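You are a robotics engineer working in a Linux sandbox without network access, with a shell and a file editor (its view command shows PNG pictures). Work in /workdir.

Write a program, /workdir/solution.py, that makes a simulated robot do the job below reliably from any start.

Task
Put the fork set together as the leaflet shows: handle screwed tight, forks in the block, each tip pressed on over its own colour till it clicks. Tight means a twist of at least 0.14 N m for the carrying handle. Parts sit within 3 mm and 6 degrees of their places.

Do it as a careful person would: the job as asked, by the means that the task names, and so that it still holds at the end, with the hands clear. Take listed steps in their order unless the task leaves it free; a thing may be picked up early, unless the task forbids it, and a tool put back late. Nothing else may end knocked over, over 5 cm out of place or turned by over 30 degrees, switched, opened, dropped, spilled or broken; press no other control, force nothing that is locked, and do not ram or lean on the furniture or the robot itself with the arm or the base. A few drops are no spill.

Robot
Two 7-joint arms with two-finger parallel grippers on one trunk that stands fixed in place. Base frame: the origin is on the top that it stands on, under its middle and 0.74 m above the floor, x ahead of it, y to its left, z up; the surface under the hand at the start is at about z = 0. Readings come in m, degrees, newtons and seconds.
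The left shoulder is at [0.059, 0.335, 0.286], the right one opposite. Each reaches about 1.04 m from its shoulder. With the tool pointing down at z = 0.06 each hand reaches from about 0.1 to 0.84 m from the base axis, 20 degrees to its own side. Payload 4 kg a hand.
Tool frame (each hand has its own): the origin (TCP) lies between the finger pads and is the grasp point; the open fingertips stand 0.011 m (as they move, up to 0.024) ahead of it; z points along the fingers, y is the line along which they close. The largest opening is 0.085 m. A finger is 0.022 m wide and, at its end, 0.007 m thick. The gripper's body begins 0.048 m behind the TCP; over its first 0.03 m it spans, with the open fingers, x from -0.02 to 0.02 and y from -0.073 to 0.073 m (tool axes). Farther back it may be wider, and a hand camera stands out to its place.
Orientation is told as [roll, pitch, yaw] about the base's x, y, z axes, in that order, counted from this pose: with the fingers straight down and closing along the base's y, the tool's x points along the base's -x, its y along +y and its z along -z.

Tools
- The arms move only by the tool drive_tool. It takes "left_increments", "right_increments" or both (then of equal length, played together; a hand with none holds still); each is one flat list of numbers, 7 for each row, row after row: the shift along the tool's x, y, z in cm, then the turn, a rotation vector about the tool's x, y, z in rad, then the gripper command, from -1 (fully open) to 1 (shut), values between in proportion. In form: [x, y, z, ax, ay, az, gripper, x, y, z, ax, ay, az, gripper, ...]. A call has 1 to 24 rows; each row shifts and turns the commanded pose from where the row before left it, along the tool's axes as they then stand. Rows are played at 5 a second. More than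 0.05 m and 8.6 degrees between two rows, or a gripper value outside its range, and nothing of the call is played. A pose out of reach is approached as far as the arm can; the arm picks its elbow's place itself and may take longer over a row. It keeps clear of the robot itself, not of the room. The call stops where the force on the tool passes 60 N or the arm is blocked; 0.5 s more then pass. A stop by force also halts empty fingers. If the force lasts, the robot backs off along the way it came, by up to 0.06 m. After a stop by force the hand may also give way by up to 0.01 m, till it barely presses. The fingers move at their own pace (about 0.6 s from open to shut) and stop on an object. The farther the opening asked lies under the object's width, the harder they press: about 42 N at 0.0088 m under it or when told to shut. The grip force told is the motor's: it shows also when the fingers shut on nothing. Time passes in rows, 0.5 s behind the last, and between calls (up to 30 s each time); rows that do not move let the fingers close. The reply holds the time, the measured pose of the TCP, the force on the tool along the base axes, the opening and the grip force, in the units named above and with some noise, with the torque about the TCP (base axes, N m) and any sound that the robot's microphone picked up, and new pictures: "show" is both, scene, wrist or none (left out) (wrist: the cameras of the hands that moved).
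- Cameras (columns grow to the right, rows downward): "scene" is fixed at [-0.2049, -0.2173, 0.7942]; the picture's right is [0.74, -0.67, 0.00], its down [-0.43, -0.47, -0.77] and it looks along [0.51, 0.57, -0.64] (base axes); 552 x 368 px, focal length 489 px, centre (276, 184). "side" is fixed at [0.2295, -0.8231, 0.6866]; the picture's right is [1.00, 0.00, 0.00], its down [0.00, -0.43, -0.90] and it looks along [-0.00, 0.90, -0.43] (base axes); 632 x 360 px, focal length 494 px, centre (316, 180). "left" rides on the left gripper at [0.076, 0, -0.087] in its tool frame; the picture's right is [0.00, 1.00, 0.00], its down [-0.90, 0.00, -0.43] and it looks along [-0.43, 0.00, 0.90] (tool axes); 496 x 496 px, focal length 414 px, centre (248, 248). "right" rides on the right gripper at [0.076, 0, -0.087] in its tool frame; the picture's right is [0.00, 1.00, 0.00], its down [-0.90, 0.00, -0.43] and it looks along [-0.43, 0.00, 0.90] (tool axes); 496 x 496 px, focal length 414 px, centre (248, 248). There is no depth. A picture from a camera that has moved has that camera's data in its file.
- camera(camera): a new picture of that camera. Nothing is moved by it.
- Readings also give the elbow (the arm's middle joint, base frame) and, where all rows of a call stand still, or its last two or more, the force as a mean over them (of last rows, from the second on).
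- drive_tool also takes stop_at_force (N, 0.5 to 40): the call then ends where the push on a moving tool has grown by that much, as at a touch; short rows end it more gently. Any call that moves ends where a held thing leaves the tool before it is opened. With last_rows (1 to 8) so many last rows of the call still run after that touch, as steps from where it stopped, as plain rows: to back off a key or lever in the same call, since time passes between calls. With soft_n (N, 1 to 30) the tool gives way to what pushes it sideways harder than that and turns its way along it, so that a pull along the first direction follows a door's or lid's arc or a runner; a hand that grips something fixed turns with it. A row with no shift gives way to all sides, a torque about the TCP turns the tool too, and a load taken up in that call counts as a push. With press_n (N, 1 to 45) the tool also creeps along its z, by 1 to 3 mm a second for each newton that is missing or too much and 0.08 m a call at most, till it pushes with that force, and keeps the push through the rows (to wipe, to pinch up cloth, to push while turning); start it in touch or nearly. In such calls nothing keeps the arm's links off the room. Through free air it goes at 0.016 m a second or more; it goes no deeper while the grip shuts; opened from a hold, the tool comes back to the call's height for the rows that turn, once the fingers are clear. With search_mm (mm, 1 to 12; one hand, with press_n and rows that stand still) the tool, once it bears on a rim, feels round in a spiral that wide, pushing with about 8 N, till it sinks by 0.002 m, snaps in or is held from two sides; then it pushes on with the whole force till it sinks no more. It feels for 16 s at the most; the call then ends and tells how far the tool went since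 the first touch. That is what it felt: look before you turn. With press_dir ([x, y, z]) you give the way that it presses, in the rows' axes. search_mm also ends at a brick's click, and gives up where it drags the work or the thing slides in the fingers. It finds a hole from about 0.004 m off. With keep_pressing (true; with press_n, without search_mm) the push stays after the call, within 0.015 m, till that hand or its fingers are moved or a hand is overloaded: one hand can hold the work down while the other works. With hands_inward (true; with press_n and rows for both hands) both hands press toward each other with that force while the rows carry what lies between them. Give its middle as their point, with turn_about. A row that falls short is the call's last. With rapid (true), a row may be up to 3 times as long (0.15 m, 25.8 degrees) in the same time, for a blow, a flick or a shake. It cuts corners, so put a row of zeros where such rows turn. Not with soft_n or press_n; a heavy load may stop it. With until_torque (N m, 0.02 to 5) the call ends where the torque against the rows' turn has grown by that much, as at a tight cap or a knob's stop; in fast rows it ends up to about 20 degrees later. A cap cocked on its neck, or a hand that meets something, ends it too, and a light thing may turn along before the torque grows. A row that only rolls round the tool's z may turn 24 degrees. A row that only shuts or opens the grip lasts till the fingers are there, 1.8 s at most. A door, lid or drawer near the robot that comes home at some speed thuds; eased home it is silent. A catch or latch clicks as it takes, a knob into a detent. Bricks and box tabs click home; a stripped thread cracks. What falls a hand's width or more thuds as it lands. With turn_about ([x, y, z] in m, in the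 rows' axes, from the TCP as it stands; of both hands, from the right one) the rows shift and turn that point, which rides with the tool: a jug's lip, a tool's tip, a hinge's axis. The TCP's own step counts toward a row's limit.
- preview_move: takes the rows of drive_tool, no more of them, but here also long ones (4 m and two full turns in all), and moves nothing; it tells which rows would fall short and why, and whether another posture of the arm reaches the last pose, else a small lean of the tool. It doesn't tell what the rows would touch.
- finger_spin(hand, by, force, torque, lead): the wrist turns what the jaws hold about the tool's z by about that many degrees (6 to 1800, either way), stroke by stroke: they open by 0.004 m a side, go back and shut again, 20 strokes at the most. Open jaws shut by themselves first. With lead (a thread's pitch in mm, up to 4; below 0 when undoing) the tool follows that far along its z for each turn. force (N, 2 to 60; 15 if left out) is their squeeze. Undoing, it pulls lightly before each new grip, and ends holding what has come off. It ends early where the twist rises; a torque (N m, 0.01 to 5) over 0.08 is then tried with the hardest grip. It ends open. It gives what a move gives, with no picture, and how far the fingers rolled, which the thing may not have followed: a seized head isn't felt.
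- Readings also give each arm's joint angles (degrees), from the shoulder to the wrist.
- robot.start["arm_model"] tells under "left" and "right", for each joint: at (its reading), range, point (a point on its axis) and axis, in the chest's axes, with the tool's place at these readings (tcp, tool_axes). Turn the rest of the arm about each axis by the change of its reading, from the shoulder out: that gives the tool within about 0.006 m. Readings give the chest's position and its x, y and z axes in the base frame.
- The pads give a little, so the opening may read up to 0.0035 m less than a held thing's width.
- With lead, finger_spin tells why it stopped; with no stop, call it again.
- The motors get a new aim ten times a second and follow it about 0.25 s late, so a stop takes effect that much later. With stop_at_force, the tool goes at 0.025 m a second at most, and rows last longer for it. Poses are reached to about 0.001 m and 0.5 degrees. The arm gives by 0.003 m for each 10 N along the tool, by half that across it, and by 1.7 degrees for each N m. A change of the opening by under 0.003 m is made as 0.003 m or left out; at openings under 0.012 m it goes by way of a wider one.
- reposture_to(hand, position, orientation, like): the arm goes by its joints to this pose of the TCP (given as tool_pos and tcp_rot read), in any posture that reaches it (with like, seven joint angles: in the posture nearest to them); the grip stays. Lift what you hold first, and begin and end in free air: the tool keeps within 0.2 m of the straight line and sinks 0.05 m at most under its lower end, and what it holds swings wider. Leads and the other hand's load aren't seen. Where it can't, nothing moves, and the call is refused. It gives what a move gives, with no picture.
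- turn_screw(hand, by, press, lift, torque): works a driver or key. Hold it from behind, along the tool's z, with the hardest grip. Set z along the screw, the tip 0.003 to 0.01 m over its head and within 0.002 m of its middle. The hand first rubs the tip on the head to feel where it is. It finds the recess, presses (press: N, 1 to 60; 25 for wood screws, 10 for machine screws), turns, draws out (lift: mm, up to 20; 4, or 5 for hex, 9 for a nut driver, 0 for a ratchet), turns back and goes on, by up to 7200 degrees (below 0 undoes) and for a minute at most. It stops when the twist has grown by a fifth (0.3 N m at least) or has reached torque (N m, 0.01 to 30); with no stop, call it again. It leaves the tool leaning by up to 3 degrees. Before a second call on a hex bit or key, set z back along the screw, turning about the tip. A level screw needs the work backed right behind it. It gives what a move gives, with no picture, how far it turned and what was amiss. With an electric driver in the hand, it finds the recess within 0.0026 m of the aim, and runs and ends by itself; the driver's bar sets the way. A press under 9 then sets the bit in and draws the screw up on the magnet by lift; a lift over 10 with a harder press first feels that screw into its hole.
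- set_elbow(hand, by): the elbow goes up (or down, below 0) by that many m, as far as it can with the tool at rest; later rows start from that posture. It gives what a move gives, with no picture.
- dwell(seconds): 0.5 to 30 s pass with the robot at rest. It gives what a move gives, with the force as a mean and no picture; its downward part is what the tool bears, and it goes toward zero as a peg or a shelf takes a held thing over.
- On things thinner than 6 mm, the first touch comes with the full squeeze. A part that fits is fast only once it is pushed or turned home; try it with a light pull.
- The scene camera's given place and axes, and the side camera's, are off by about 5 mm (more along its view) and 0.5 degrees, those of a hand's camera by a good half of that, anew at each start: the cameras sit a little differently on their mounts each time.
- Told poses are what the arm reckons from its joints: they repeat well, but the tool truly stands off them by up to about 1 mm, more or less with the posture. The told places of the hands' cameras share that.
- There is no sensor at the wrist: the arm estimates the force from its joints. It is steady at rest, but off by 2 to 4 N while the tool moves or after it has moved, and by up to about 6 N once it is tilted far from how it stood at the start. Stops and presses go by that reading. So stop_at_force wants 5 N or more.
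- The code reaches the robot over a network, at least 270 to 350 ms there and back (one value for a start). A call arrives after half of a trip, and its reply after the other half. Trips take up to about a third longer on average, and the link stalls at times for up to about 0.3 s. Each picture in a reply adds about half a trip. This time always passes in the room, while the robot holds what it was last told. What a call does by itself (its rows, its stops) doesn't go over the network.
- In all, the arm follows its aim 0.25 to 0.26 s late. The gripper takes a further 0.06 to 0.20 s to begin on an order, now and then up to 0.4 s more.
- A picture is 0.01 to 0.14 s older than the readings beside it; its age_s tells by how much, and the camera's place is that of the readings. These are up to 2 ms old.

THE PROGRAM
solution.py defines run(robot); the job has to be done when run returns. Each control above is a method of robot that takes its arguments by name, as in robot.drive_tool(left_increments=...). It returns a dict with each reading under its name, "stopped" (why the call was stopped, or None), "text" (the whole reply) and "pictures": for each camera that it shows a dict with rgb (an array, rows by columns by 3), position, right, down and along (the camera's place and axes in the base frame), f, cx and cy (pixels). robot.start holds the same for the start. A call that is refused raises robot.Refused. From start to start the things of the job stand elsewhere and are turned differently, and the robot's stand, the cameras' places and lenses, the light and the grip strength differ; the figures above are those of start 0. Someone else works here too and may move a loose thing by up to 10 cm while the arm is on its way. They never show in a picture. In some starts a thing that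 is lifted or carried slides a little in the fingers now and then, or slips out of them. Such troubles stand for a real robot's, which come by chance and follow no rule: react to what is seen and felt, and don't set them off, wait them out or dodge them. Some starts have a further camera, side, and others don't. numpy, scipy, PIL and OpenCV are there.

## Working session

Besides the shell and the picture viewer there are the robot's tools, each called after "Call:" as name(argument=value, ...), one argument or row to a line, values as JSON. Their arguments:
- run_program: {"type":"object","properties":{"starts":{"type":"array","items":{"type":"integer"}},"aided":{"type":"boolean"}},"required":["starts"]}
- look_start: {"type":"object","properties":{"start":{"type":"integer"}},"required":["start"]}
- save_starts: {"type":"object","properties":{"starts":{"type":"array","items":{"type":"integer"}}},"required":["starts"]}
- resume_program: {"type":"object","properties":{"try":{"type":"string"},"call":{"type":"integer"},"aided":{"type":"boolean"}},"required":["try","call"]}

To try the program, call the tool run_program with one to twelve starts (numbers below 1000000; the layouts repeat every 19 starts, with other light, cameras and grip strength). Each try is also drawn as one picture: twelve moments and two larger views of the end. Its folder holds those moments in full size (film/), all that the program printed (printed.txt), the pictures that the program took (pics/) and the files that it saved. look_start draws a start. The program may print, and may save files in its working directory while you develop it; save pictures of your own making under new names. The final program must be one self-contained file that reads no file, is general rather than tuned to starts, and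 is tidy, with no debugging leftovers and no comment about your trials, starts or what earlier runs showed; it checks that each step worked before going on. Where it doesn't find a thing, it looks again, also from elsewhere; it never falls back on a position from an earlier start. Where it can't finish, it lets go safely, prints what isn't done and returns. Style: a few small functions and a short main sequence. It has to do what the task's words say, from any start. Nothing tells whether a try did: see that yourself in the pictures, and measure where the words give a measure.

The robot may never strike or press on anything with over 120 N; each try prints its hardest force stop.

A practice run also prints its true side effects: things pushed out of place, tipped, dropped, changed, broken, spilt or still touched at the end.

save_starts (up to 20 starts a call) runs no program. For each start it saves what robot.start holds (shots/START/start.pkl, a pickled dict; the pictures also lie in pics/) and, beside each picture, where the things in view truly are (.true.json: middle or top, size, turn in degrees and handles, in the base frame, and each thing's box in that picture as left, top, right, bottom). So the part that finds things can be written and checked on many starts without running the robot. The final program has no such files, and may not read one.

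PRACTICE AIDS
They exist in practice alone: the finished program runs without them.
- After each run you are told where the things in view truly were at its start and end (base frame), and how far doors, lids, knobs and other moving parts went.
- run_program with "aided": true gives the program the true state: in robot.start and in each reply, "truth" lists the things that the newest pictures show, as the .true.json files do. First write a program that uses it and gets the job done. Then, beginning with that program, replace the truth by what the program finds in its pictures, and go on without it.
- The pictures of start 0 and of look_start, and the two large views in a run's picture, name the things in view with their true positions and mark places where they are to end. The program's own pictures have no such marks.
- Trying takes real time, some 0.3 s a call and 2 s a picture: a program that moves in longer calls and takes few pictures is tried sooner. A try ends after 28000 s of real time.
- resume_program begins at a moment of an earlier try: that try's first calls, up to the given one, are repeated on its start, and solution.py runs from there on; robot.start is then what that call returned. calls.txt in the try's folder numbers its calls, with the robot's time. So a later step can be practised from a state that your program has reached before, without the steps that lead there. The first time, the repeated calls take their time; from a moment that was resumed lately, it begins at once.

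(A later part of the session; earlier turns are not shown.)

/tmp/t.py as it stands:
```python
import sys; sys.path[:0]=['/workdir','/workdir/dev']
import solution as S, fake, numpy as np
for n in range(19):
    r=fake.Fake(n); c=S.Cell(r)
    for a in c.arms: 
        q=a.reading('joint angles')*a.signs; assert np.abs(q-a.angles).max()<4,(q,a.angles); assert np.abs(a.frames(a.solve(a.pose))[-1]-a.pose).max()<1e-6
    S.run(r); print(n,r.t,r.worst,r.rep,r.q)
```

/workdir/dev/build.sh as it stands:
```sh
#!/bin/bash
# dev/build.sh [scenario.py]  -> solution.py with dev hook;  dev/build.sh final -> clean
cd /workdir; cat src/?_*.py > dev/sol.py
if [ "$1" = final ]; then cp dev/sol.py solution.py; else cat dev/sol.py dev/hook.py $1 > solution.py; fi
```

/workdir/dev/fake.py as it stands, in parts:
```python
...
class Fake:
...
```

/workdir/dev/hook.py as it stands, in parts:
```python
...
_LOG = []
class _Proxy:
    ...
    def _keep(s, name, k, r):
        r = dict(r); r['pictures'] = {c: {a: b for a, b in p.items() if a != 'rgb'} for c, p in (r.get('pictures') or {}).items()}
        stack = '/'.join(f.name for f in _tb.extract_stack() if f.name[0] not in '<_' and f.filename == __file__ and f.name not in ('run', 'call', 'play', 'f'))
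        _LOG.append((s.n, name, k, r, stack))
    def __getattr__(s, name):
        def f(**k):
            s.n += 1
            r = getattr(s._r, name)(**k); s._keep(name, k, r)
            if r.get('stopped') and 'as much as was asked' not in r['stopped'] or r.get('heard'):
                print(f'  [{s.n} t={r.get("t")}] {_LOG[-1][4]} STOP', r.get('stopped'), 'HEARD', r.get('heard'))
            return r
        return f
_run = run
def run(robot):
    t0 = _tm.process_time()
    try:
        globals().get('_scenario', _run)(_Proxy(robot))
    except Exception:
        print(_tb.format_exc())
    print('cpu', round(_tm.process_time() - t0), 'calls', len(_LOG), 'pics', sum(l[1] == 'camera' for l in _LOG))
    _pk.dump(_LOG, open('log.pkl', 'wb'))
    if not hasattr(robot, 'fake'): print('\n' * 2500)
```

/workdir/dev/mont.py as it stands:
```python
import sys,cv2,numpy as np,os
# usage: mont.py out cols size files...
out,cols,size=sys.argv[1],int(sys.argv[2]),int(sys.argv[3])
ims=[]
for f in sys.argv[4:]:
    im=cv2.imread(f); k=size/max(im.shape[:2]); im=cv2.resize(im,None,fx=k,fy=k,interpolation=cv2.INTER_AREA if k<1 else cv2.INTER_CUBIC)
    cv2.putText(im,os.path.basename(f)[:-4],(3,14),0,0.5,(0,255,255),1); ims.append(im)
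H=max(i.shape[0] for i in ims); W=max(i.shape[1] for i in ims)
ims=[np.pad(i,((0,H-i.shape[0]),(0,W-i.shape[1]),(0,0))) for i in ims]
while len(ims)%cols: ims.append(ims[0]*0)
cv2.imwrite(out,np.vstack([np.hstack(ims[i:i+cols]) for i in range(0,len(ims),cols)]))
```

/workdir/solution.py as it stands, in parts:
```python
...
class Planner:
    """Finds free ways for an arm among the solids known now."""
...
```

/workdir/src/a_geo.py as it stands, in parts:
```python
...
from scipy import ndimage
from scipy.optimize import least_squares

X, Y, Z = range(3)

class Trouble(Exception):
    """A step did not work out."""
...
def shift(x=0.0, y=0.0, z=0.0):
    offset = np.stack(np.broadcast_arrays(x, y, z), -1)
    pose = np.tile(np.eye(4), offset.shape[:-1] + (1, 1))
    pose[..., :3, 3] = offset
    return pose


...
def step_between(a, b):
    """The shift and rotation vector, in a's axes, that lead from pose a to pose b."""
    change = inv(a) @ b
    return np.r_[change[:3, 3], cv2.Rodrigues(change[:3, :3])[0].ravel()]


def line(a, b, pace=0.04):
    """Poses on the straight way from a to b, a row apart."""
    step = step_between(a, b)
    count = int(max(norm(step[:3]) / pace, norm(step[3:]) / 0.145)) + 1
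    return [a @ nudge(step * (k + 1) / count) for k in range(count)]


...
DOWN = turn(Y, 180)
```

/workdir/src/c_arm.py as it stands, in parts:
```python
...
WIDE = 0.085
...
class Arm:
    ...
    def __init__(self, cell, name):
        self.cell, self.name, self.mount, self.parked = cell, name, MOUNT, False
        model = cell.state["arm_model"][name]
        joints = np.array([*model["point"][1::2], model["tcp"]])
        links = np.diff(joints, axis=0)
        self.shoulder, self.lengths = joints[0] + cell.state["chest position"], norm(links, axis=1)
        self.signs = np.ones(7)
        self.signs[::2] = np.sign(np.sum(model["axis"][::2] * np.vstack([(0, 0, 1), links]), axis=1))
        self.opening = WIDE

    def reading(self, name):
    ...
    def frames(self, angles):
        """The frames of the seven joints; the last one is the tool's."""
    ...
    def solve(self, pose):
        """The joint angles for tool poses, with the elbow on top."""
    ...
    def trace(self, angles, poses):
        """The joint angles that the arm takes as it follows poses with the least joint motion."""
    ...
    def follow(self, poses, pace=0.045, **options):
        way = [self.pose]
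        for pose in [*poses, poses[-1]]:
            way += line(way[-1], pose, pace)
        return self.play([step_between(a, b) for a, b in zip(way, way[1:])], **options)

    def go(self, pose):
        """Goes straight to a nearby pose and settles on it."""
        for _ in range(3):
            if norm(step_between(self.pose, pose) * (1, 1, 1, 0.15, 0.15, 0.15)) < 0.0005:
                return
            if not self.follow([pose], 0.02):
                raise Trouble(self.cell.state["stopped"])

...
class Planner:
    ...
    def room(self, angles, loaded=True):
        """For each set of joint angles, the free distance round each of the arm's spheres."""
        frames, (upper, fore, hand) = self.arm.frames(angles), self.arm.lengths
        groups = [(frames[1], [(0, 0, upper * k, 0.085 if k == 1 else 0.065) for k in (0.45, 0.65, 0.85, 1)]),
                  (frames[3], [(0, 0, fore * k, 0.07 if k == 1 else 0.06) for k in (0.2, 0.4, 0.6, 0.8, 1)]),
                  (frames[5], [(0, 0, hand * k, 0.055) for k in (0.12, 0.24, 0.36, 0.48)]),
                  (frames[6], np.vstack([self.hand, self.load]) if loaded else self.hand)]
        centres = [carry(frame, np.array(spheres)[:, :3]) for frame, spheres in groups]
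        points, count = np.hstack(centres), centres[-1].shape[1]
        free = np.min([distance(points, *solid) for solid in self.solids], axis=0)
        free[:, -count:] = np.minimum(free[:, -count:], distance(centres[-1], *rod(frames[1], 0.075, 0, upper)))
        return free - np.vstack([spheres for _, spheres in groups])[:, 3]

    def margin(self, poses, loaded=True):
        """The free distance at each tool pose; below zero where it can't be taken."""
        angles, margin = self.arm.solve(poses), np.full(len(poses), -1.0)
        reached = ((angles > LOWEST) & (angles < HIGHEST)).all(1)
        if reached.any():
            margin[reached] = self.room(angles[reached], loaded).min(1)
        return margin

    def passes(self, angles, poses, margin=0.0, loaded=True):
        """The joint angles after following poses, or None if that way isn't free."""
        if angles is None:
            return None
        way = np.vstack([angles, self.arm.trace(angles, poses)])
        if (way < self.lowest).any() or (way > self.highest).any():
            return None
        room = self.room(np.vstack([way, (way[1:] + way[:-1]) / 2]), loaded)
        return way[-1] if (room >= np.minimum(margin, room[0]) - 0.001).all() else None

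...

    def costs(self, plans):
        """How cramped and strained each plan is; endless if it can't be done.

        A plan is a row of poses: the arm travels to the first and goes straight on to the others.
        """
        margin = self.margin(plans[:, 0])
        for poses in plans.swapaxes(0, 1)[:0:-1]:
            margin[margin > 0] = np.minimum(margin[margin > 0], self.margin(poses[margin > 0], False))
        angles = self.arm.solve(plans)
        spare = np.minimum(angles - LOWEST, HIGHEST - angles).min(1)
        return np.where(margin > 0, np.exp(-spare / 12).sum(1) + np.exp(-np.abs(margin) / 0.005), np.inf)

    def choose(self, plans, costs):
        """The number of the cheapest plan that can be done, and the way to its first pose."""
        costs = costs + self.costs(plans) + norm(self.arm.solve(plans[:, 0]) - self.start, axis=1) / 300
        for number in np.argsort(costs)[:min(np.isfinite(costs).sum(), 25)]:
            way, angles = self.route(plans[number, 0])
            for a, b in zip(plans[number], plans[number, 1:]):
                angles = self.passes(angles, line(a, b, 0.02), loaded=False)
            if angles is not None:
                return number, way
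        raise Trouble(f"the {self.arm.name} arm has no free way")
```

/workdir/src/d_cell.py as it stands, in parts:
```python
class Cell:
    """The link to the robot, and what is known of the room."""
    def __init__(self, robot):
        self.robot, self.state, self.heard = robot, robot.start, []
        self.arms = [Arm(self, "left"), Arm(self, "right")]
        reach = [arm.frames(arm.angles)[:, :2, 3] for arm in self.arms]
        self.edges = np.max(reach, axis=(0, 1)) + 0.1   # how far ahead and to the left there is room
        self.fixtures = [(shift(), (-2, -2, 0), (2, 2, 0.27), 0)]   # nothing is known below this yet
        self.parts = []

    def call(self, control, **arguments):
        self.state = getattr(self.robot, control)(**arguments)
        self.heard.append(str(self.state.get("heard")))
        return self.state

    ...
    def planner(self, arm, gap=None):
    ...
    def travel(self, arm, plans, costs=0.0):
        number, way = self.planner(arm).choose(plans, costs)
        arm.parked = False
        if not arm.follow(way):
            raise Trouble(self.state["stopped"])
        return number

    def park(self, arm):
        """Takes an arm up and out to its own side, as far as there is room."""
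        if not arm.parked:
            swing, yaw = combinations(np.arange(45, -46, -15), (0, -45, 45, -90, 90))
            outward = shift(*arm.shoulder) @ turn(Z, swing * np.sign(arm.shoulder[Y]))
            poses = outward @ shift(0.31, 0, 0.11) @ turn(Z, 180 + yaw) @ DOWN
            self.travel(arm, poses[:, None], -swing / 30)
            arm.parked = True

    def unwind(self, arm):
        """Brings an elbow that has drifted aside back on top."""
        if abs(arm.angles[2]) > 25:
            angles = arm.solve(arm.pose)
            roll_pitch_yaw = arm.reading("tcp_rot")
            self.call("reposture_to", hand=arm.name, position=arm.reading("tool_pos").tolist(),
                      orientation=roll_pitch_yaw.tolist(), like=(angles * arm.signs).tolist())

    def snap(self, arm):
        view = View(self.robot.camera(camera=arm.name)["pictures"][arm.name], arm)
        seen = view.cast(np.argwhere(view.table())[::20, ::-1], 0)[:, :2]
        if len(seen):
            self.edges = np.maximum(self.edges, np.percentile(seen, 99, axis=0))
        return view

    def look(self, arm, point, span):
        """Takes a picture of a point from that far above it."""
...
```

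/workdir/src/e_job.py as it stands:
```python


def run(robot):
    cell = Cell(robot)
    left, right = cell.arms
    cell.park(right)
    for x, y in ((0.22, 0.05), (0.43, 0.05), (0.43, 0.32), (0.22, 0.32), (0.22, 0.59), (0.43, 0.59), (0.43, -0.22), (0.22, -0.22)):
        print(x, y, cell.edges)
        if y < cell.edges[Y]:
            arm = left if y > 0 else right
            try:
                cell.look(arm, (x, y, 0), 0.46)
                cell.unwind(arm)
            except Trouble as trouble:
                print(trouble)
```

```bash
cd /workdir; python - <<'E'
s=open('src/c_arm.py').read()
a=s.index('    def passes(self'); b=s.index('    def costs(self')
s=s[:a]+'''    def is_free(self, way, margin=0.0, loaded=True):
        """Whether a way of joint angles keeps the margin, or at least the room that it starts with."""
        if (way < self.lowest).any() or (way > self.highest).any():
            return False
        room = self.room(np.vstack([way, (way[1:] + way[:-1]) / 2]), loaded)
        return (room >= np.minimum(margin, room[0]) - 0.001).all()

    def passes(self, angles, poses, margin=0.0, loaded=True):
        """The joint angles after following poses, or None if that way isn't free."""
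        if angles is None:
            return None
        way = np.vstack([angles, self.arm.trace(angles, poses)])
        return way[-1] if self.is_free(way, margin, loaded) else None

    def raised(self, pose, height):
        """A roomy pose above the given one, at some height or more."""
        x, y = np.array([(0, 0), (0, -1), (-1, 0), (0, 1), (1, 0), (-2, -2), (-2, 2), (2, -2), (2, 2)]).T * 0.04
        poses = shift(x, y, max(height - pose[Z, 3], 0)) @ pose
        return next(iter(poses[self.margin(poses) > 0.012]), None)

    def crossings(self, angles, goal):
        """Free ways through the air: as rows or, to bring a drifting elbow back, by the joints."""
        end = self.arm.solve(goal)
        poses = self.arm.frames(np.linspace(angles, end, 13))[-1]
        rows = sum(max(norm(s[:3]) / 0.035, norm(s[3:]) / 0.125) for s in map(step_between, poses, poses[1:]))
        way = np.linspace(angles, end, int(rows) + 2)
        if not self.is_free(np.linspace(angles, end, len(way) + 4), 0.011):
            return []
        poses = list(self.arm.frames(way[1:])[-1])
        drifted = self.passes(angles, poses, 0.011)
        by_rows = [] if drifted is None else [(poses, drifted)]
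        by_joints = [([end], end)] if self.arm.may_reposture and not len(self.load) else []
        return by_rows + by_joints if by_rows and abs(drifted[2]) < 25 else by_joints + by_rows

    def route(self, plan):
        """The legs that lead up, across and down to a plan's first pose, so that the rest can follow."""
        here = self.arm.pose
        for height in (0, 0.22, 0.32, 0.40, 0.48):
            up, over = self.raised(here, height) if height else here, self.raised(plan[0], height)
            rise = line(here, here if up is None else up)
            risen = self.passes(self.start, rise)
            for crossing, angles in [] if over is None or risen is None else self.crossings(risen, over):
                for k, (a, b) in enumerate(zip([over, *plan], plan)):
                    angles = self.passes(angles, line(a, b, 0.025), loaded=k == 0)
                if angles is not None:
                    return rise, crossing, line(over, plan[0], 0.03)
        return None

'''+s[b:]
a=s.index('            way, angles = self.route(plans'); b=s.index('        raise Trouble(f"the {self')
s=s[:a]+'''            legs = self.route(plans[number])
            if legs:
                return number, legs
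'''+s[b:]
s=s.replace("self.opening = WIDE\n","self.opening, self.may_reposture = WIDE, True\n")
s=s.replace('''    def go(self, pose):''','''    def reposture(self, angles):
        pose = self.frames(angles)[-1]
        turned = Rotation.from_matrix((pose @ DOWN)[:3, :3]).as_euler("xyz", degrees=True)
        try:
            return not self.cell.call("reposture_to", hand=self.name, position=pose[:3, 3].tolist(),
                                      orientation=turned.tolist(), like=(angles * self.signs).tolist())["stopped"]
        except self.cell.robot.Refused:
            self.may_reposture = False
            return False

    def run(self, rise, crossing, fall):
        """Goes the legs of a route; tells whether it arrived."""
        if crossing[0].shape == (7,):
            arrived = self.follow(rise) and self.reposture(crossing[0]) and self.follow(fall)
        else:
            arrived = self.follow(rise + crossing + fall)
            self.may_reposture = True
        return arrived and norm(step_between(self.pose, fall[-1]) * (1, 1, 1, 0.15, 0.15, 0.15)) < 0.01

    def go(self, pose):''')
open('src/c_arm.py','w').write(s)
s=open('src/a_geo.py').read()
s=s.replace("from scipy.optimize import least_squares\n","from scipy.optimize import least_squares\nfrom scipy.spatial.transform import Rotation\n")
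open('src/a_geo.py','w').write(s)
s=open('src/d_cell.py').read()
a=s.index('        number, way = self.planner'); b=s.index('    def park')
s=s[:a]+'''        arm.parked = False
        for _ in range(3):
            number, legs = self.planner(arm).choose(plans, costs)
            if arm.run(*legs):
                return number
        raise Trouble(f"the {arm.name} arm did not arrive")

'''+s[b:]
a=s.index('    def unwind'); b=s.index('    def snap')
s=s[:a]+s[b:]
open('src/d_cell.py','w').write(s)
s=open('src/e_job.py').read()
s=s.replace("                cell.unwind(arm)\n","")
open('src/e_job.py','w').write(s)
s=open('dev/hook.py').read()
s=s.replace("    t0 = _tm.process_time()\n","    t0 = _tm.process_time(); _LOG.clear()\n")
s=s.replace("            r = getattr(s._r, name)(**k); s._keep(name, k, r)\n","""            try: r = getattr(s._r, name)(**k)
            except s.Refused as e: print(f'  [{s.n}] REFUSED', name, e); raise
            s._keep(name, k, r)
""")
s=s.replace("_run = run\n",'''def _wrap(owner, name):
    def deco(g):
        old = owner[name] if isinstance(owner, dict) else getattr(owner, name)
        def _new(*a, **k): return g(old, *a, **k)
        if isinstance(owner, dict): owner[name] = _new
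        else: setattr(owner, name, _new)
    return deco
@_wrap(Arm, 'follow')
def _follow(old, arm, poses, *a, **k):
    way = [arm.pose]
    for p in poses: way += line(way[-1], p)
    q = arm.trace(arm.angles, way)[-1]; ok = old(arm, poses, *a, **k)
    d = norm(arm.frames(q)[2][:3, 3] - arm.frames(arm.angles)[2][:3, 3]); e = norm(step_between(arm.pose, poses[-1])[:3])
    if ok and (d > 0.015 or e > 0.003): print(f'  [{len(_LOG)-1}] DEVIATES {_LOG[-1][4]} elbow {d*1e3:.0f} tcp {e*1e3:.1f}', q.round(), arm.angles.round())
    return ok
_run = run
''')
open('dev/hook.py','w').write(s)
E
dev/build.sh; cd /tmp; python t.py | grep -v '^0\.[24]' | cut -c1-60 | paste -sd' ' | sed 's/cpu/\ncpu/g'
```

```text
cpu 3 calls 33 pics 8 0 53.521728002919644 20.0 3 {'left': array([-22.8949,  -0.85 the left arm has no free way the left arm has no free way 
cpu 7 calls 24 pics 6 1 44.26954452349703 10.56040327412407 1 {'left': array([-21. 
cpu 2 calls 35 pics 8 2 62.631774329920184 10.052997523895812 4 {'left': array([-4 
cpu 1 calls 29 pics 8 3 47.913670691441595 18.10000000000005 1 {'left': array([-30 
cpu 3 calls 27 pics 8 4 45.000000000000036 5.799999999999983 0 {'left': array([-31 
cpu 1 calls 31 pics 8 5 53.27644193053414 15.099999999999994 2 {'left': array([-30 
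cpu 3 calls 31 pics 8 6 55.04059378197259 13.900000000000006 2 {'left': array([-32 
cpu 3 calls 35 pics 8 7 61.61960823210915 6.33023238669341 4 {'left': array([-45.6 the left arm has no free way the left arm has no free way 
cpu 7 calls 26 pics 6 8 46.03634672226412 9.745887315515972 2 {'left': array([-45. the left arm has no free way the left arm has no free way the left arm has no free way 
cpu 8 calls 25 pics 5 9 57.8339390742027 12.715078869019635 3 {'left': array([-31. 
cpu 1 calls 35 pics 8 10 57.755847243223855 22.29172835462225 4 {'left': array([-3 
cpu 3 calls 33 pics 8 11 54.7154596569026 6.939773204443327 3 {'left': array([-22. 
cpu 2 calls 27 pics 8 12 44.60000000000004 16.400000000000034 0 {'left': array([-2 
cpu 2 calls 29 pics 8 13 46.81476756590896 22.19936752396518 1 {'left': array([-31 
cpu 3 calls 33 pics 8 14 54.35206213018528 6.640597167863433 3 {'left': array([-22 the left arm has no free way the left arm has no free way 
cpu 8 calls 24 pics 6 15 42.34078000125177 7.262735347704847 1 {'left': array([-20 
cpu 2 calls 31 pics 8 16 52.38674552410151 19.59999999999974 2 {'left': array([-30 
cpu 2 calls 29 pics 8 17 46.822109936189385 19.50000000000003 1 {'left': array([-3 
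cpu 2 calls 35 pics 8 18 57.58325337041646 7.300668892712764 4 {'left': array([-32
```

```bash
cd /workdir; cat > /tmp/t2.py <<'E'
import sys; sys.path[:0]=['/workdir','/workdir/dev']
import solution as S, fake, numpy as np, collections
why=collections.Counter()
def is_free(self, way, margin=0.0, loaded=True):
    bad=(way < self.lowest)|(way > self.highest)
    if bad.any(): why['lim%d'%bad.any(0).argmax(),margin]+=1; return False
    room = self.room(np.vstack([way, (way[1:] + way[:-1]) / 2]), loaded)
    d=room-(np.minimum(margin, room[0]) - 0.001)
    if d.min()<0: why['pt',int(d.min(0).argmin()),margin]+=1
    return d.min()>=0
S.Planner.is_free=is_free
old=S.Planner.choose
def choose(s,p,c):
    why.clear()
    try: return old(s,p,c)
    except S.Trouble: print(s.start.round(),np.isfinite(s.costs(p)).sum(),why.most_common(6)); raise
S.Planner.choose=choose
for n in (1,9): S.run(fake.Fake(n))
E
cd /tmp; python t2.py
```

```text
0.22 0.05 [0.4916 0.6169]
[   1.   10.   35.   82.   -6.   89. -145.] 123 [(('pt', 8, 0.011), 84), (('pt', 122, 0.011), 35)]
the left arm has no free way
0.43 0.05 [0.4916 0.6169]
[   1.   10.   35.   82.   -6.   89. -145.] 69 [(('pt', 8, 0.011), 84), (('pt', 300, 0.011), 30), (('pt', 299, 0.011), 4), (('pt', 292, 0.011), 1)]
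the left arm has no free way
0.43 0.32 [0.4916 0.6169]
0.22 0.32 [0.6492 0.6169]
0.22 0.59 [0.6492 0.6341]
0.43 0.59 [0.6492 0.8092]
0.43 -0.22 [0.7015 0.8092]
0.22 -0.22 [0.7015 0.8092]
cpu 6 calls 24 pics 6
0.22 0.05 [0.539  0.4267]
[ 127.  -45.  -73.   89.  -43.  102. -132.] 88 [(('pt', 3, 0.011), 119)]
the left arm has no free way
0.43 0.05 [0.539  0.4267]
[ 127.  -45.  -73.   89.  -43.  102. -132.] 81 [(('pt', 3, 0.011), 125)]
the left arm has no free way
0.43 0.32 [0.539  0.4267]
[ 127.  -45.  -73.   89.  -43.  102. -132.] 34 [(('pt', 3, 0.011), 113), (('pt', 276, 0.011), 6), (('pt', 8, 0.011), 5)]
the left arm has no free way
0.22 0.32 [0.539  0.4267]
0.22 0.59 [0.539  0.6364]
0.43 0.59 [0.539  0.8686]
0.43 -0.22 [0.722  0.8686]
0.22 -0.22 [0.722  0.8686]
cpu 8 calls 25 pics 5
```

```bash
cd /workdir; python - <<'E'
s=open('src/d_cell.py').read()
s=s.replace("np.max(reach, axis=(0, 1)) + 0.1 ","np.max(reach, axis=(0, 1)) + (0.2, 0.1) ")
open('src/d_cell.py','w').write(s)
s=open('src/c_arm.py').read()
s=s.replace("0.085 if k == 1 else 0.065","0.078 if k == 1 else 0.062")
open('src/c_arm.py','w').write(s)
open('src/e_job.py','w').write('''

def run(robot):
    cell = Cell(robot)
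    left, right = cell.arms
    cell.park(right)
    for x, y in ((0.22, 0.32), (0.43, 0.32), (0.43, 0.59), (0.22, 0.59), (0.22, 0.05), (0.43, 0.05), (0.43, -0.22), (0.22, -0.22)):
        print(x, y, cell.edges)
        if y < cell.edges[Y]:
            arm = left if y > 0 else right
            try:
                cell.look(arm, (x, y, 0), 0.46)
            except Trouble as trouble:
                print(trouble)
''')
E
dev/build.sh; cd /tmp; python t.py | grep -v '^0\.[24]' | cut -c1-30 | paste -sd' ' | sed 's/cpu/\ncpu/g' | grep -c 'no free'
```

```text
0
```

Call:
run_program(
  starts=[2,7,9,18],
  aided=true,
)

```text
start 2: the program ran to its end; ended at 58 s after 32 calls; force stops 0; side effects: none; picture: runs/009_start2/film.png
truly, at the start (base frame, m): dipping fork middle [0.269, 0.721, 0.03], turned -85.0 degrees; dipping fork middle [0.273, 0.68, 0.03], turned -85.0 degrees; dipping fork middle [0.277, 0.64, 0.03], turned -85.0 degrees; dipping fork middle [0.281, 0.599, 0.03], turned -85.0 degrees; dipping fork middle [0.284, 0.558, 0.03], turned -85.0 degrees; dipping fork middle [0.288, 0.517, 0.03], turned -85.0 degrees; carrying handle middle [0.476, 0.169, 0.016], turned 12.0 degrees; red fork tip middle [0.311, 0.054, 0.009], turned -1.0 degrees; yellow fork tip middle [0.433, 0.448, 0.009], turned 109.0 degrees; green fork tip middle [0.482, 0.294, 0.009], turned 82.0 degrees; blue fork tip middle [0.141, 0.415, 0.009], turned 4.0 degrees; white fork tip middle [0.431, 0.388, 0.009], turned -158.0 degrees; purple fork tip middle [0.223, 0.102, 0.009], turned 79.0 degrees; small shallot middle [0.371, -0.058, 0.02], turned -115.0 degrees; bouillon cube middle [0.431, -0.058, 0.02], turned -108.0 degrees; small peeled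 clove middle [0.311, -0.058, 0.02], turned -93.0 degrees
truly, at the end (base frame, m): dipping fork middle [0.269, 0.721, 0.03], turned -85.0 degrees; dipping fork middle [0.273, 0.68, 0.03], turned -85.0 degrees; dipping fork middle [0.277, 0.64, 0.03], turned -85.0 degrees; dipping fork middle [0.281, 0.599, 0.03], turned -85.0 degrees; dipping fork middle [0.284, 0.558, 0.03], turned -85.0 degrees; dipping fork middle [0.288, 0.517, 0.03], turned -85.0 degrees; carrying handle middle [0.476, 0.169, 0.016], turned 12.0 degrees; red fork tip middle [0.311, 0.054, 0.009], turned -1.0 degrees; yellow fork tip middle [0.433, 0.448, 0.009], turned 109.0 degrees; green fork tip middle [0.482, 0.294, 0.009], turned 82.0 degrees; blue fork tip middle [0.141, 0.415, 0.009], turned 4.0 degrees; white fork tip middle [0.431, 0.388, 0.009], turned -158.0 degrees; purple fork tip middle [0.223, 0.102, 0.009], turned 79.0 degrees; lemongrass chunk middle [0.251, -0.178, 0.019], turned -80.0 degrees; lime chunk middle [0.311, -0.178, 0.021], turned -82.0 degrees; mushroom cap middle [0.251, -0.118, 0.02], turned -78.0 degrees
0.22 0.32 [0.5721 0.762 ]
0.43 0.32 [0.5721 0.762 ]
0.43 0.59 [0.685 0.762]
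0.22 0.59 [0.685  0.7906]
0.22 0.05 [0.685  0.7906]
0.43 0.05 [0.685  0.7906]
0.43 -0.22 [0.685  0.7906]
0.22 -0.22 [0.6875 0.7906]
cpu 1 calls 33 pics 8

start 7: the program ran to its end; ended at 66 s after 36 calls; force stops 0; side effects: none; picture: runs/009_start7/film.png
truly, at the start (base frame, m): dipping fork middle [0.297, 0.782, 0.03], turned -104.0 degrees; dipping fork middle [0.287, 0.742, 0.03], turned -104.0 degrees; dipping fork middle [0.278, 0.702, 0.03], turned -104.0 degrees; dipping fork middle [0.268, 0.663, 0.03], turned -104.0 degrees; dipping fork middle [0.258, 0.623, 0.03], turned -104.0 degrees; dipping fork middle [0.248, 0.583, 0.03], turned -104.0 degrees; carrying handle middle [0.286, 0.312, 0.016], turned 66.0 degrees; red fork tip middle [0.47, 0.1, 0.009], turned 155.0 degrees; yellow fork tip middle [0.259, 0.49, 0.009], turned -74.0 degrees; green fork tip middle [0.395, 0.081, 0.009], turned 14.0 degrees; blue fork tip middle [0.201, 0.206, 0.009], turned -63.0 degrees; white fork tip middle [0.143, 0.349, 0.009], turned 143.0 degrees; purple fork tip middle [0.211, 0.418, 0.009], turned -84.0 degrees; small peeled clove middle [0.361, -0.008, 0.02], turned -93.0 degrees; small shallot middle [0.421, -0.008, 0.02], turned -115.0 degrees; spring onion chunk middle [0.301, -0.008, 0.02], turned -69.0 degrees
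truly, at the end (base frame, m): dipping fork middle [0.297, 0.782, 0.03], turned -104.0 degrees; dipping fork middle [0.287, 0.742, 0.03], turned -104.0 degrees; dipping fork middle [0.278, 0.702, 0.03], turned -104.0 degrees; dipping fork middle [0.268, 0.663, 0.03], turned -104.0 degrees; dipping fork middle [0.258, 0.623, 0.03], turned -104.0 degrees; dipping fork middle [0.248, 0.583, 0.03], turned -104.0 degrees; carrying handle middle [0.286, 0.312, 0.016], turned 66.0 degrees; red fork tip middle [0.47, 0.1, 0.009], turned 155.0 degrees; yellow fork tip middle [0.259, 0.49, 0.009], turned -74.0 degrees; green fork tip middle [0.395, 0.081, 0.009], turned 14.0 degrees; blue fork tip middle [0.201, 0.206, 0.009], turned -63.0 degrees; white fork tip middle [0.143, 0.349, 0.009], turned 143.0 degrees; purple fork tip middle [0.211, 0.418, 0.009], turned -84.0 degrees; lemongrass chunk middle [0.301, -0.128, 0.019], turned -80.0 degrees; lime chunk middle [0.361, -0.128, 0.021], turned -82.0 degrees; marble holder middle [0.361, -0.34, 0.015], turned -90.0 degrees
0.22 0.32 [0.5753 0.7631]
0.43 0.32 [0.5753 0.7631]
0.43 0.59 [0.7231 0.7631]
0.22 0.59 [0.7231 0.8097]
0.22 0.05 [0.7231 0.8385]
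0.43 0.05 [0.7231 0.8385]
0.43 -0.22 [0.7231 0.8385]
0.22 -0.22 [0.7231 0.8385]
cpu 1 calls 37 pics 8

start 9: the program ran to its end; ended at 52 s after 28 calls; force stops 0; side effects: none; picture: runs/009_start9/film.png
truly, at the start (base frame, m): dipping fork middle [0.394, 0.392, 0.03], turned -94.0 degrees; dipping fork middle [0.391, 0.351, 0.03], turned -94.0 degrees; dipping fork middle [0.388, 0.31, 0.03], turned -94.0 degrees; dipping fork middle [0.385, 0.269, 0.03], turned -94.0 degrees; dipping fork middle [0.383, 0.228, 0.03], turned -94.0 degrees; dipping fork middle [0.38, 0.187, 0.03], turned -94.0 degrees; carrying handle middle [0.269, 0.084, 0.016], turned -125.0 degrees; red fork tip middle [0.51, -0.265, 0.009], turned 61.0 degrees; yellow fork tip middle [0.193, -0.202, 0.009], turned -55.0 degrees; green fork tip middle [0.235, -0.24, 0.009], turned -83.0 degrees; blue fork tip middle [0.425, -0.322, 0.009], turned 55.0 degrees; white fork tip middle [0.388, -0.26, 0.009], turned -96.0 degrees; purple fork tip middle [0.184, 0.2, 0.009], turned 173.0 degrees; fork block middle [0.4, -0.065, 0.081], turned -90.0 degrees; leaflet middle [0.63, 0.214, 0.133], turned -89.0 degrees; notched rest middle [0.406, 0.288, 0.016], turned -94.0 degrees
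truly, at the end (base frame, m): dipping fork middle [0.394, 0.392, 0.03], turned -94.0 degrees; dipping fork middle [0.391, 0.351, 0.03], turned -94.0 degrees; dipping fork middle [0.388, 0.31, 0.03], turned -94.0 degrees; dipping fork middle [0.385, 0.269, 0.03], turned -94.0 degrees; dipping fork middle [0.383, 0.228, 0.03], turned -94.0 degrees; dipping fork middle [0.38, 0.187, 0.03], turned -94.0 degrees; carrying handle middle [0.269, 0.084, 0.016], turned -125.0 degrees; red fork tip middle [0.51, -0.265, 0.009], turned 61.0 degrees; yellow fork tip middle [0.193, -0.202, 0.009], turned -55.0 degrees; green fork tip middle [0.235, -0.24, 0.009], turned -83.0 degrees; blue fork tip middle [0.425, -0.322, 0.009], turned 55.0 degrees; white fork tip middle [0.388, -0.26, 0.009], turned -96.0 degrees; purple fork tip middle [0.184, 0.2, 0.009], turned 173.0 degrees; fork block middle [0.4, -0.065, 0.081], turned -90.0 degrees; spring onion chunk middle [0.301, -0.408, 0.02], turned -69.0 degrees; small peeled clove middle [0.361, -0.408, 0.02], turned -93.0 degrees
0.22 0.32 [0.639  0.4267]
0.43 0.32 [0.639  0.4423]
0.43 0.59 [0.639  0.4426]
0.22 0.59 [0.639  0.4426]
0.22 0.05 [0.639  0.4426]
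0.43 0.05 [0.639  0.4426]
0.43 -0.22 [0.7185 0.4426]
0.22 -0.22 [0.7185 0.4426]
cpu 1 calls 29 pics 6

start 18: the program ran to its end; ended at 59 s after 32 calls; force stops 0; side effects: none; picture: runs/009_start18/film.png
truly, at the start (base frame, m): dipping fork middle [0.278, 0.665, 0.03], turned -82.0 degrees; dipping fork middle [0.284, 0.625, 0.03], turned -82.0 degrees; dipping fork middle [0.29, 0.584, 0.03], turned -82.0 degrees; dipping fork middle [0.296, 0.544, 0.03], turned -82.0 degrees; dipping fork middle [0.302, 0.503, 0.03], turned -82.0 degrees; dipping fork middle [0.307, 0.463, 0.03], turned -82.0 degrees; carrying handle middle [0.158, 0.188, 0.016], turned -71.0 degrees; red fork tip middle [0.188, 0.011, 0.009], turned 92.0 degrees; yellow fork tip middle [0.035, 0.228, 0.009], turned 66.0 degrees; green fork tip middle [0.177, 0.346, 0.009], turned 144.0 degrees; blue fork tip middle [0.08, 0.157, 0.009], turned 12.0 degrees; white fork tip middle [0.126, 0.082, 0.009], turned -7.0 degrees; purple fork tip middle [0.168, 0.52, 0.009], turned -72.0 degrees; leaflet middle [0.534, 0.469, 0.133], turned -90.0 degrees; notched rest middle [0.312, 0.567, 0.016], turned -82.0 degrees; bouillon cube middle [0.381, -0.108, 0.02], turned -108.0 degrees
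truly, at the end (base frame, m): dipping fork middle [0.278, 0.665, 0.03], turned -82.0 degrees; dipping fork middle [0.284, 0.625, 0.03], turned -82.0 degrees; dipping fork middle [0.29, 0.584, 0.03], turned -82.0 degrees; dipping fork middle [0.296, 0.544, 0.03], turned -82.0 degrees; dipping fork middle [0.302, 0.503, 0.03], turned -82.0 degrees; dipping fork middle [0.307, 0.463, 0.03], turned -82.0 degrees; carrying handle middle [0.158, 0.188, 0.016], turned -71.0 degrees; red fork tip middle [0.188, 0.011, 0.009], turned 92.0 degrees; yellow fork tip middle [0.035, 0.228, 0.009], turned 66.0 degrees; green fork tip middle [0.177, 0.346, 0.009], turned 144.0 degrees; blue fork tip middle [0.08, 0.157, 0.009], turned 12.0 degrees; white fork tip middle [0.126, 0.082, 0.009], turned -7.0 degrees; purple fork tip middle [0.168, 0.52, 0.009], turned -72.0 degrees; lime chunk middle [0.261, -0.228, 0.021], turned -82.0 degrees; lemongrass chunk middle [0.201, -0.228, 0.019], turned -80.0 degrees; red cherry pepper middle [0.321, -0.228, 0.021], turned -67.0 degrees
0.22 0.32 [0.5763 0.6287]
0.43 0.32 [0.5763 0.6287]
0.43 0.59 [0.6298 0.6287]
0.22 0.59 [0.6298 0.7445]
0.22 0.05 [0.6298 0.7445]
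0.43 0.05 [0.6298 0.7445]
0.43 -0.22 [0.6415 0.7445]
0.22 -0.22 [0.6415 0.7445]
cpu 1 calls 33 pics 8
```

```bash
cd /workdir; python dev/mont.py view/a.jpg 4 420 $(ls runs/009_start2/pics/*.png | grep -v 000_) $(ls runs/009_start18/pics/*.png | grep -v 000_)
```

```text
(no output)
```

View /workdir/view/a.jpg

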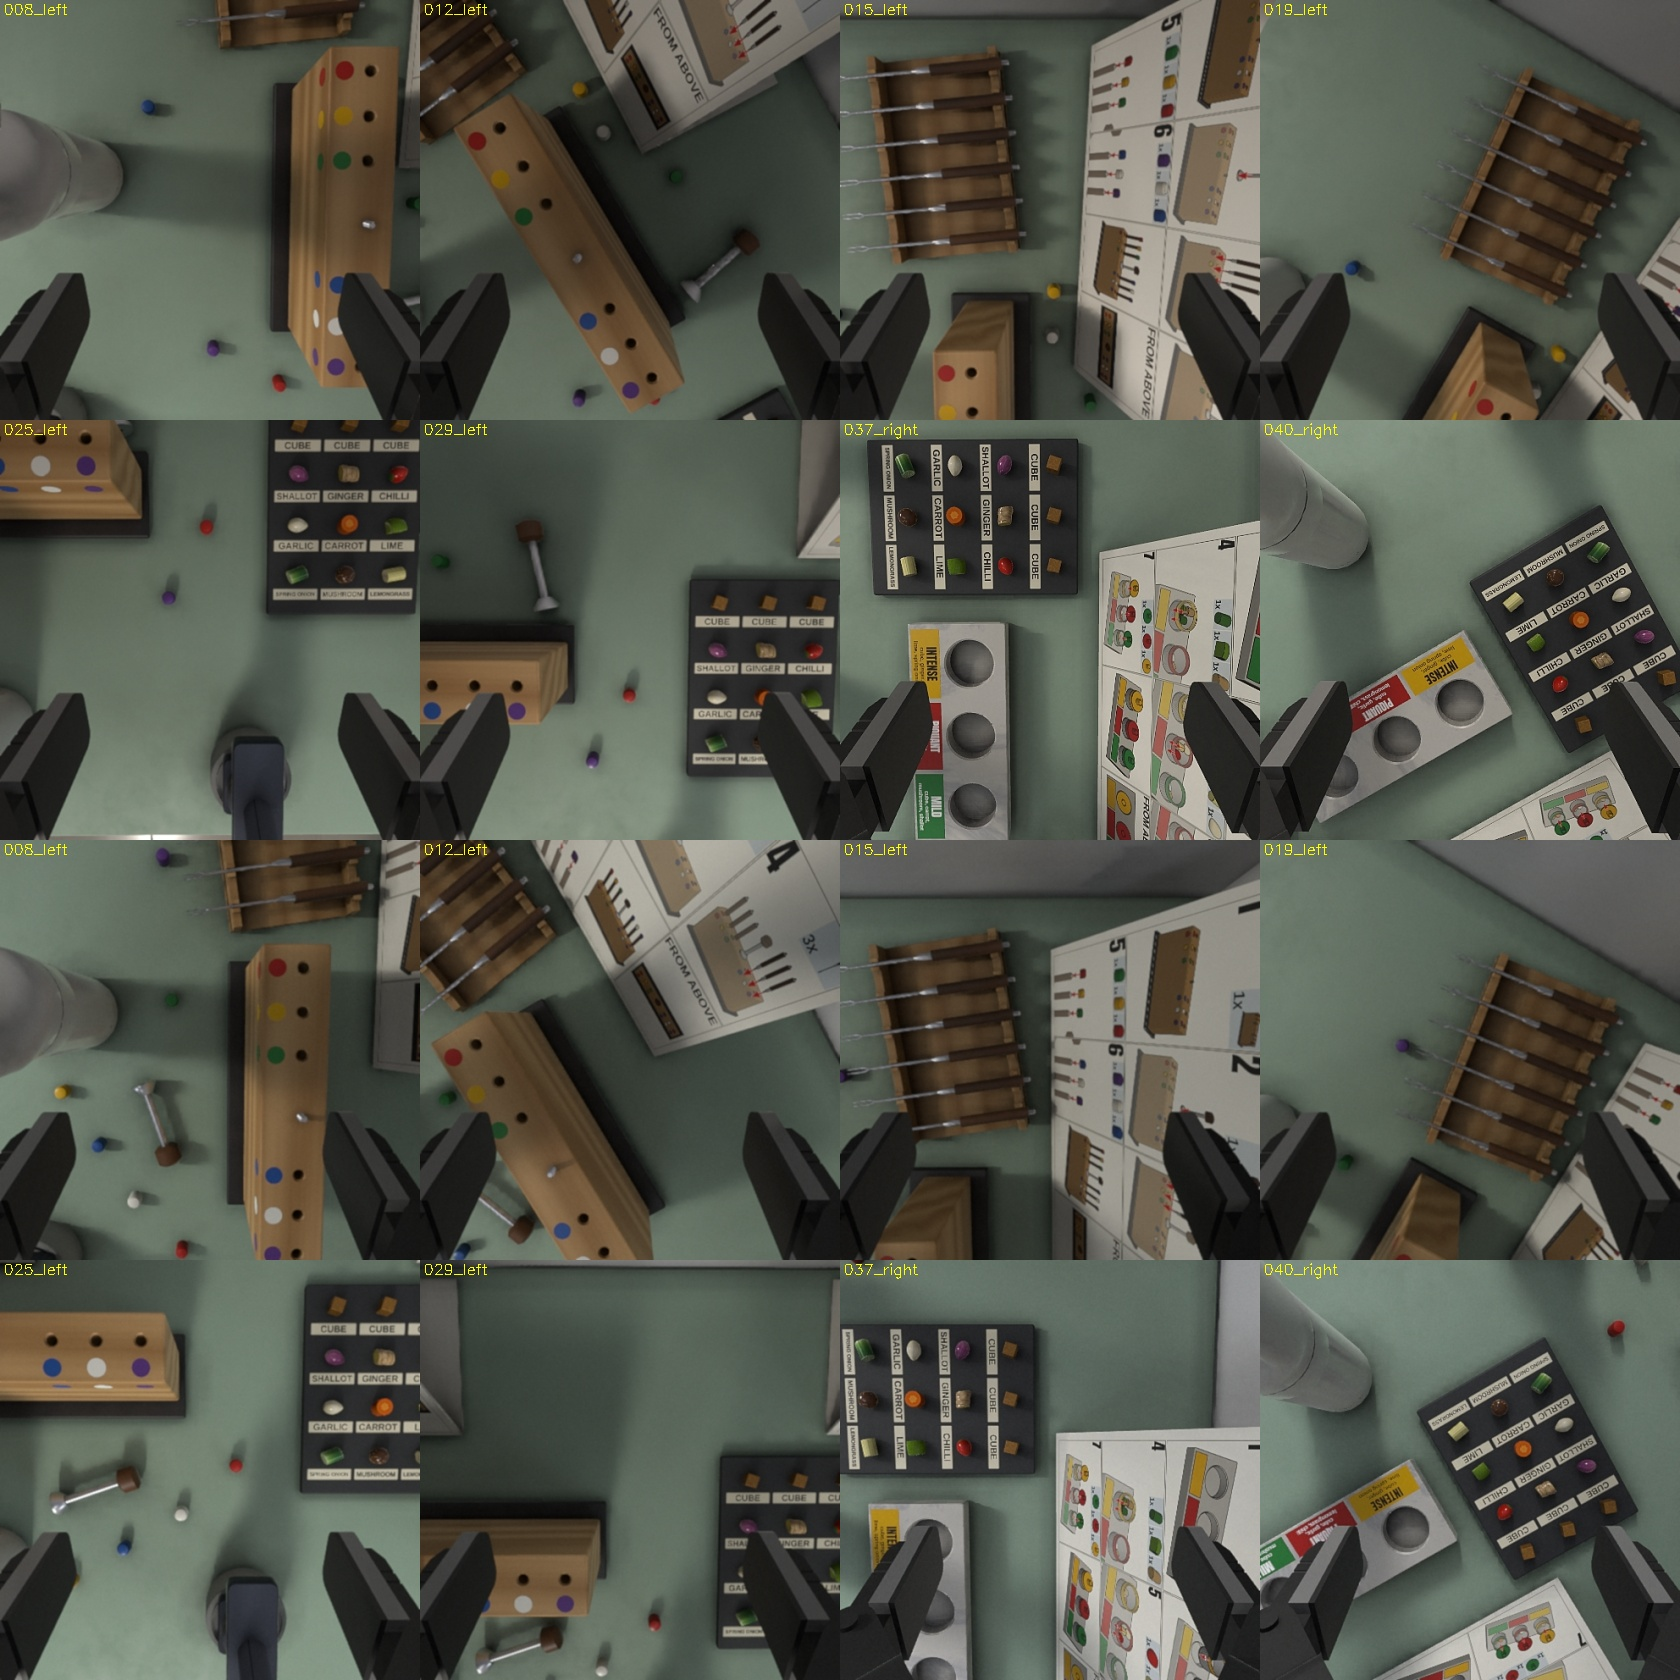

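```bash
cd /workdir; cat > dev/data.py <<'E'
import pickle,glob,cv2,numpy as np,sys
sys.path[:0]=['/workdir/dev']
np.set_printoptions(precision=3,suppress=True,linewidth=190)
def load(run):
    """[(call no, hand, picture, state, truth, stack)], log"""
    d=glob.glob(f'/workdir/runs/{run}')[0]; L=pickle.load(open(d+'/log.pkl','rb'))
    files=sorted([f for f in glob.glob(d+'/pics/*.png') if '/000_' not in f],key=lambda f:int(f.split('/')[-1].split('_')[0])); out=[]; st=None
    for n,name,k,r,stack in L:
        if name=='camera':
            p=dict(r['pictures'][k['camera']]); f=files[len(out)]; assert k['camera'] in f
            p['rgb']=cv2.imread(f)[:,:,::-1].copy(); p['file']=f; out.append((n,k['camera'],p,st,r.get('truth'),stack))
        elif 'left_tool_pos' in r: st=r
    return out,L
def grid(ims,cols,size,out='/workdir/view/a.jpg'):
    ims=[cv2.resize(i,(size,int(size*i.shape[0]/i.shape[1])),interpolation=cv2.INTER_AREA if size<i.shape[1] else cv2.INTER_CUBIC) for i in ims]
    while len(ims)%cols: ims.append(ims[0]*0)
    cv2.imwrite(out,np.vstack([np.hstack(ims[i:i+cols]) for i in range(0,len(ims),cols)])[:,:,::-1],[1,92])
E
cat > /tmp/t3.py <<'E'
import sys; sys.path[:0]=['/workdir/dev']
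from data import *
C={'red':(-25,15,.65,9,(255,0,0)),'yellow':(-100,-66,.75,9,(255,255,0)),'green':(-165,-120,.55,9,(0,255,0)),'blue':(110,155,.4,9,(0,0,255)),'purple':(40,85,.38,9,(160,0,255)),
 'table':(-175,-112,.085,.36,(40,80,40)),'grey':(-180,180,0,.085,(200,200,200)),'oak':(-72,-47,.22,.75,(230,170,90)),'walnut':(-47,-15,.2,.65,(120,30,60))}
ims=[]
for run,idx in (('009_start2',(1,2,4)),('009_start18',(0,2,4)),('009_start7',(0,2,5)),('009_start9',(1,3,4))):
    D,L=load(run)
    for i in idx:
        rgb=D[i][2]['rgb']; l=np.log(cv2.GaussianBlur(rgb.astype(np.float32),(0,0),1.0)+2); t=l[...,::2]-l[...,1:2]
        m=(np.abs(t-(-.12,-.12))<(.075,.11)).all(2); ref=np.median(t[m],0); t=t-ref-(.14,.09)
        g=l[...,1][m]; print(run,i,ref,[(round(float(np.exp(np.median(g[s])))),np.median(t[m][s],0)) for s in (g<np.percentile(g,3),g>np.percentile(g,97))],'finger',np.median(t[420:480,450:490].reshape(-1,2),0),np.median(rgb[420:480,450:490]))
        hue=np.degrees(np.arctan2(t[...,1],t[...,0])); sat=np.linalg.norm(t,axis=2); o=np.zeros_like(rgb)
        for k,(a,b,c,d,col) in C.items(): o[(hue>=a)&(hue<=b)&(sat>=c)&(sat<d)]=col
        gm=(o==200).all(2); o[gm]=np.clip(rgb[gm][:,1:2]*2.,0,255)
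        ims.append(o)
grid(ims,4,420)
E
python /tmp/t3.py
```

```text
009_start2 1 [-0.107 -0.135] [(27, array([-0.135, -0.116])), (116, array([-0.134, -0.089]))] finger [-0.014 -0.045] 18.0
009_start2 2 [-0.092 -0.141] [(37, array([-0.131, -0.112])), (123, array([-0.137, -0.082]))] finger [-0.021 -0.019] 26.0
009_start2 4 [-0.106 -0.133] [(43, array([-0.126, -0.072])), (150, array([-0.125, -0.076]))] finger [-0.034 -0.028] 25.0
009_start18 0 [-0.121 -0.132] [(36, array([-0.094, -0.064])), (138, array([-0.142, -0.081]))] finger [-0.022  0.004] 22.0
009_start18 2 [-0.117 -0.136] [(30, array([-0.116, -0.104])), (105, array([-0.134, -0.074]))] finger [-0.024  0.026] 16.0
009_start18 4 [-0.123 -0.124] [(34, array([-0.073, -0.033])), (159, array([-0.128, -0.079]))] finger [-0.017  0.006] 28.0
009_start7 0 [-0.111 -0.115] [(46, array([-0.121, -0.084])), (142, array([-0.142, -0.085]))] finger [-0.011 -0.001] 32.0
009_start7 2 [-0.103 -0.124] [(28, array([-0.132, -0.118])), (106, array([-0.142, -0.077]))] finger [-0.013 -0.003] 18.0
009_start7 5 [-0.112 -0.11 ] [(34, array([-0.094, -0.068])), (139, array([-0.126, -0.084]))] finger [-0.027 -0.011] 21.0
009_start9 1 [-0.087 -0.12 ] [(38, array([-0.135, -0.102])), (138, array([-0.14 , -0.075]))] finger [-0.024 -0.01 ] 15.0
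009_start9 3 [-0.089 -0.121] [(46, array([-0.131, -0.099])), (144, array([-0.132, -0.074]))] finger [-0.022  0.002] 26.0
009_start9 4 [-0.143 -0.077] [(39, array([-0.109, -0.053])), (132, array([-0.126, -0.089]))] finger [-0.014  0.001] 29.0
```

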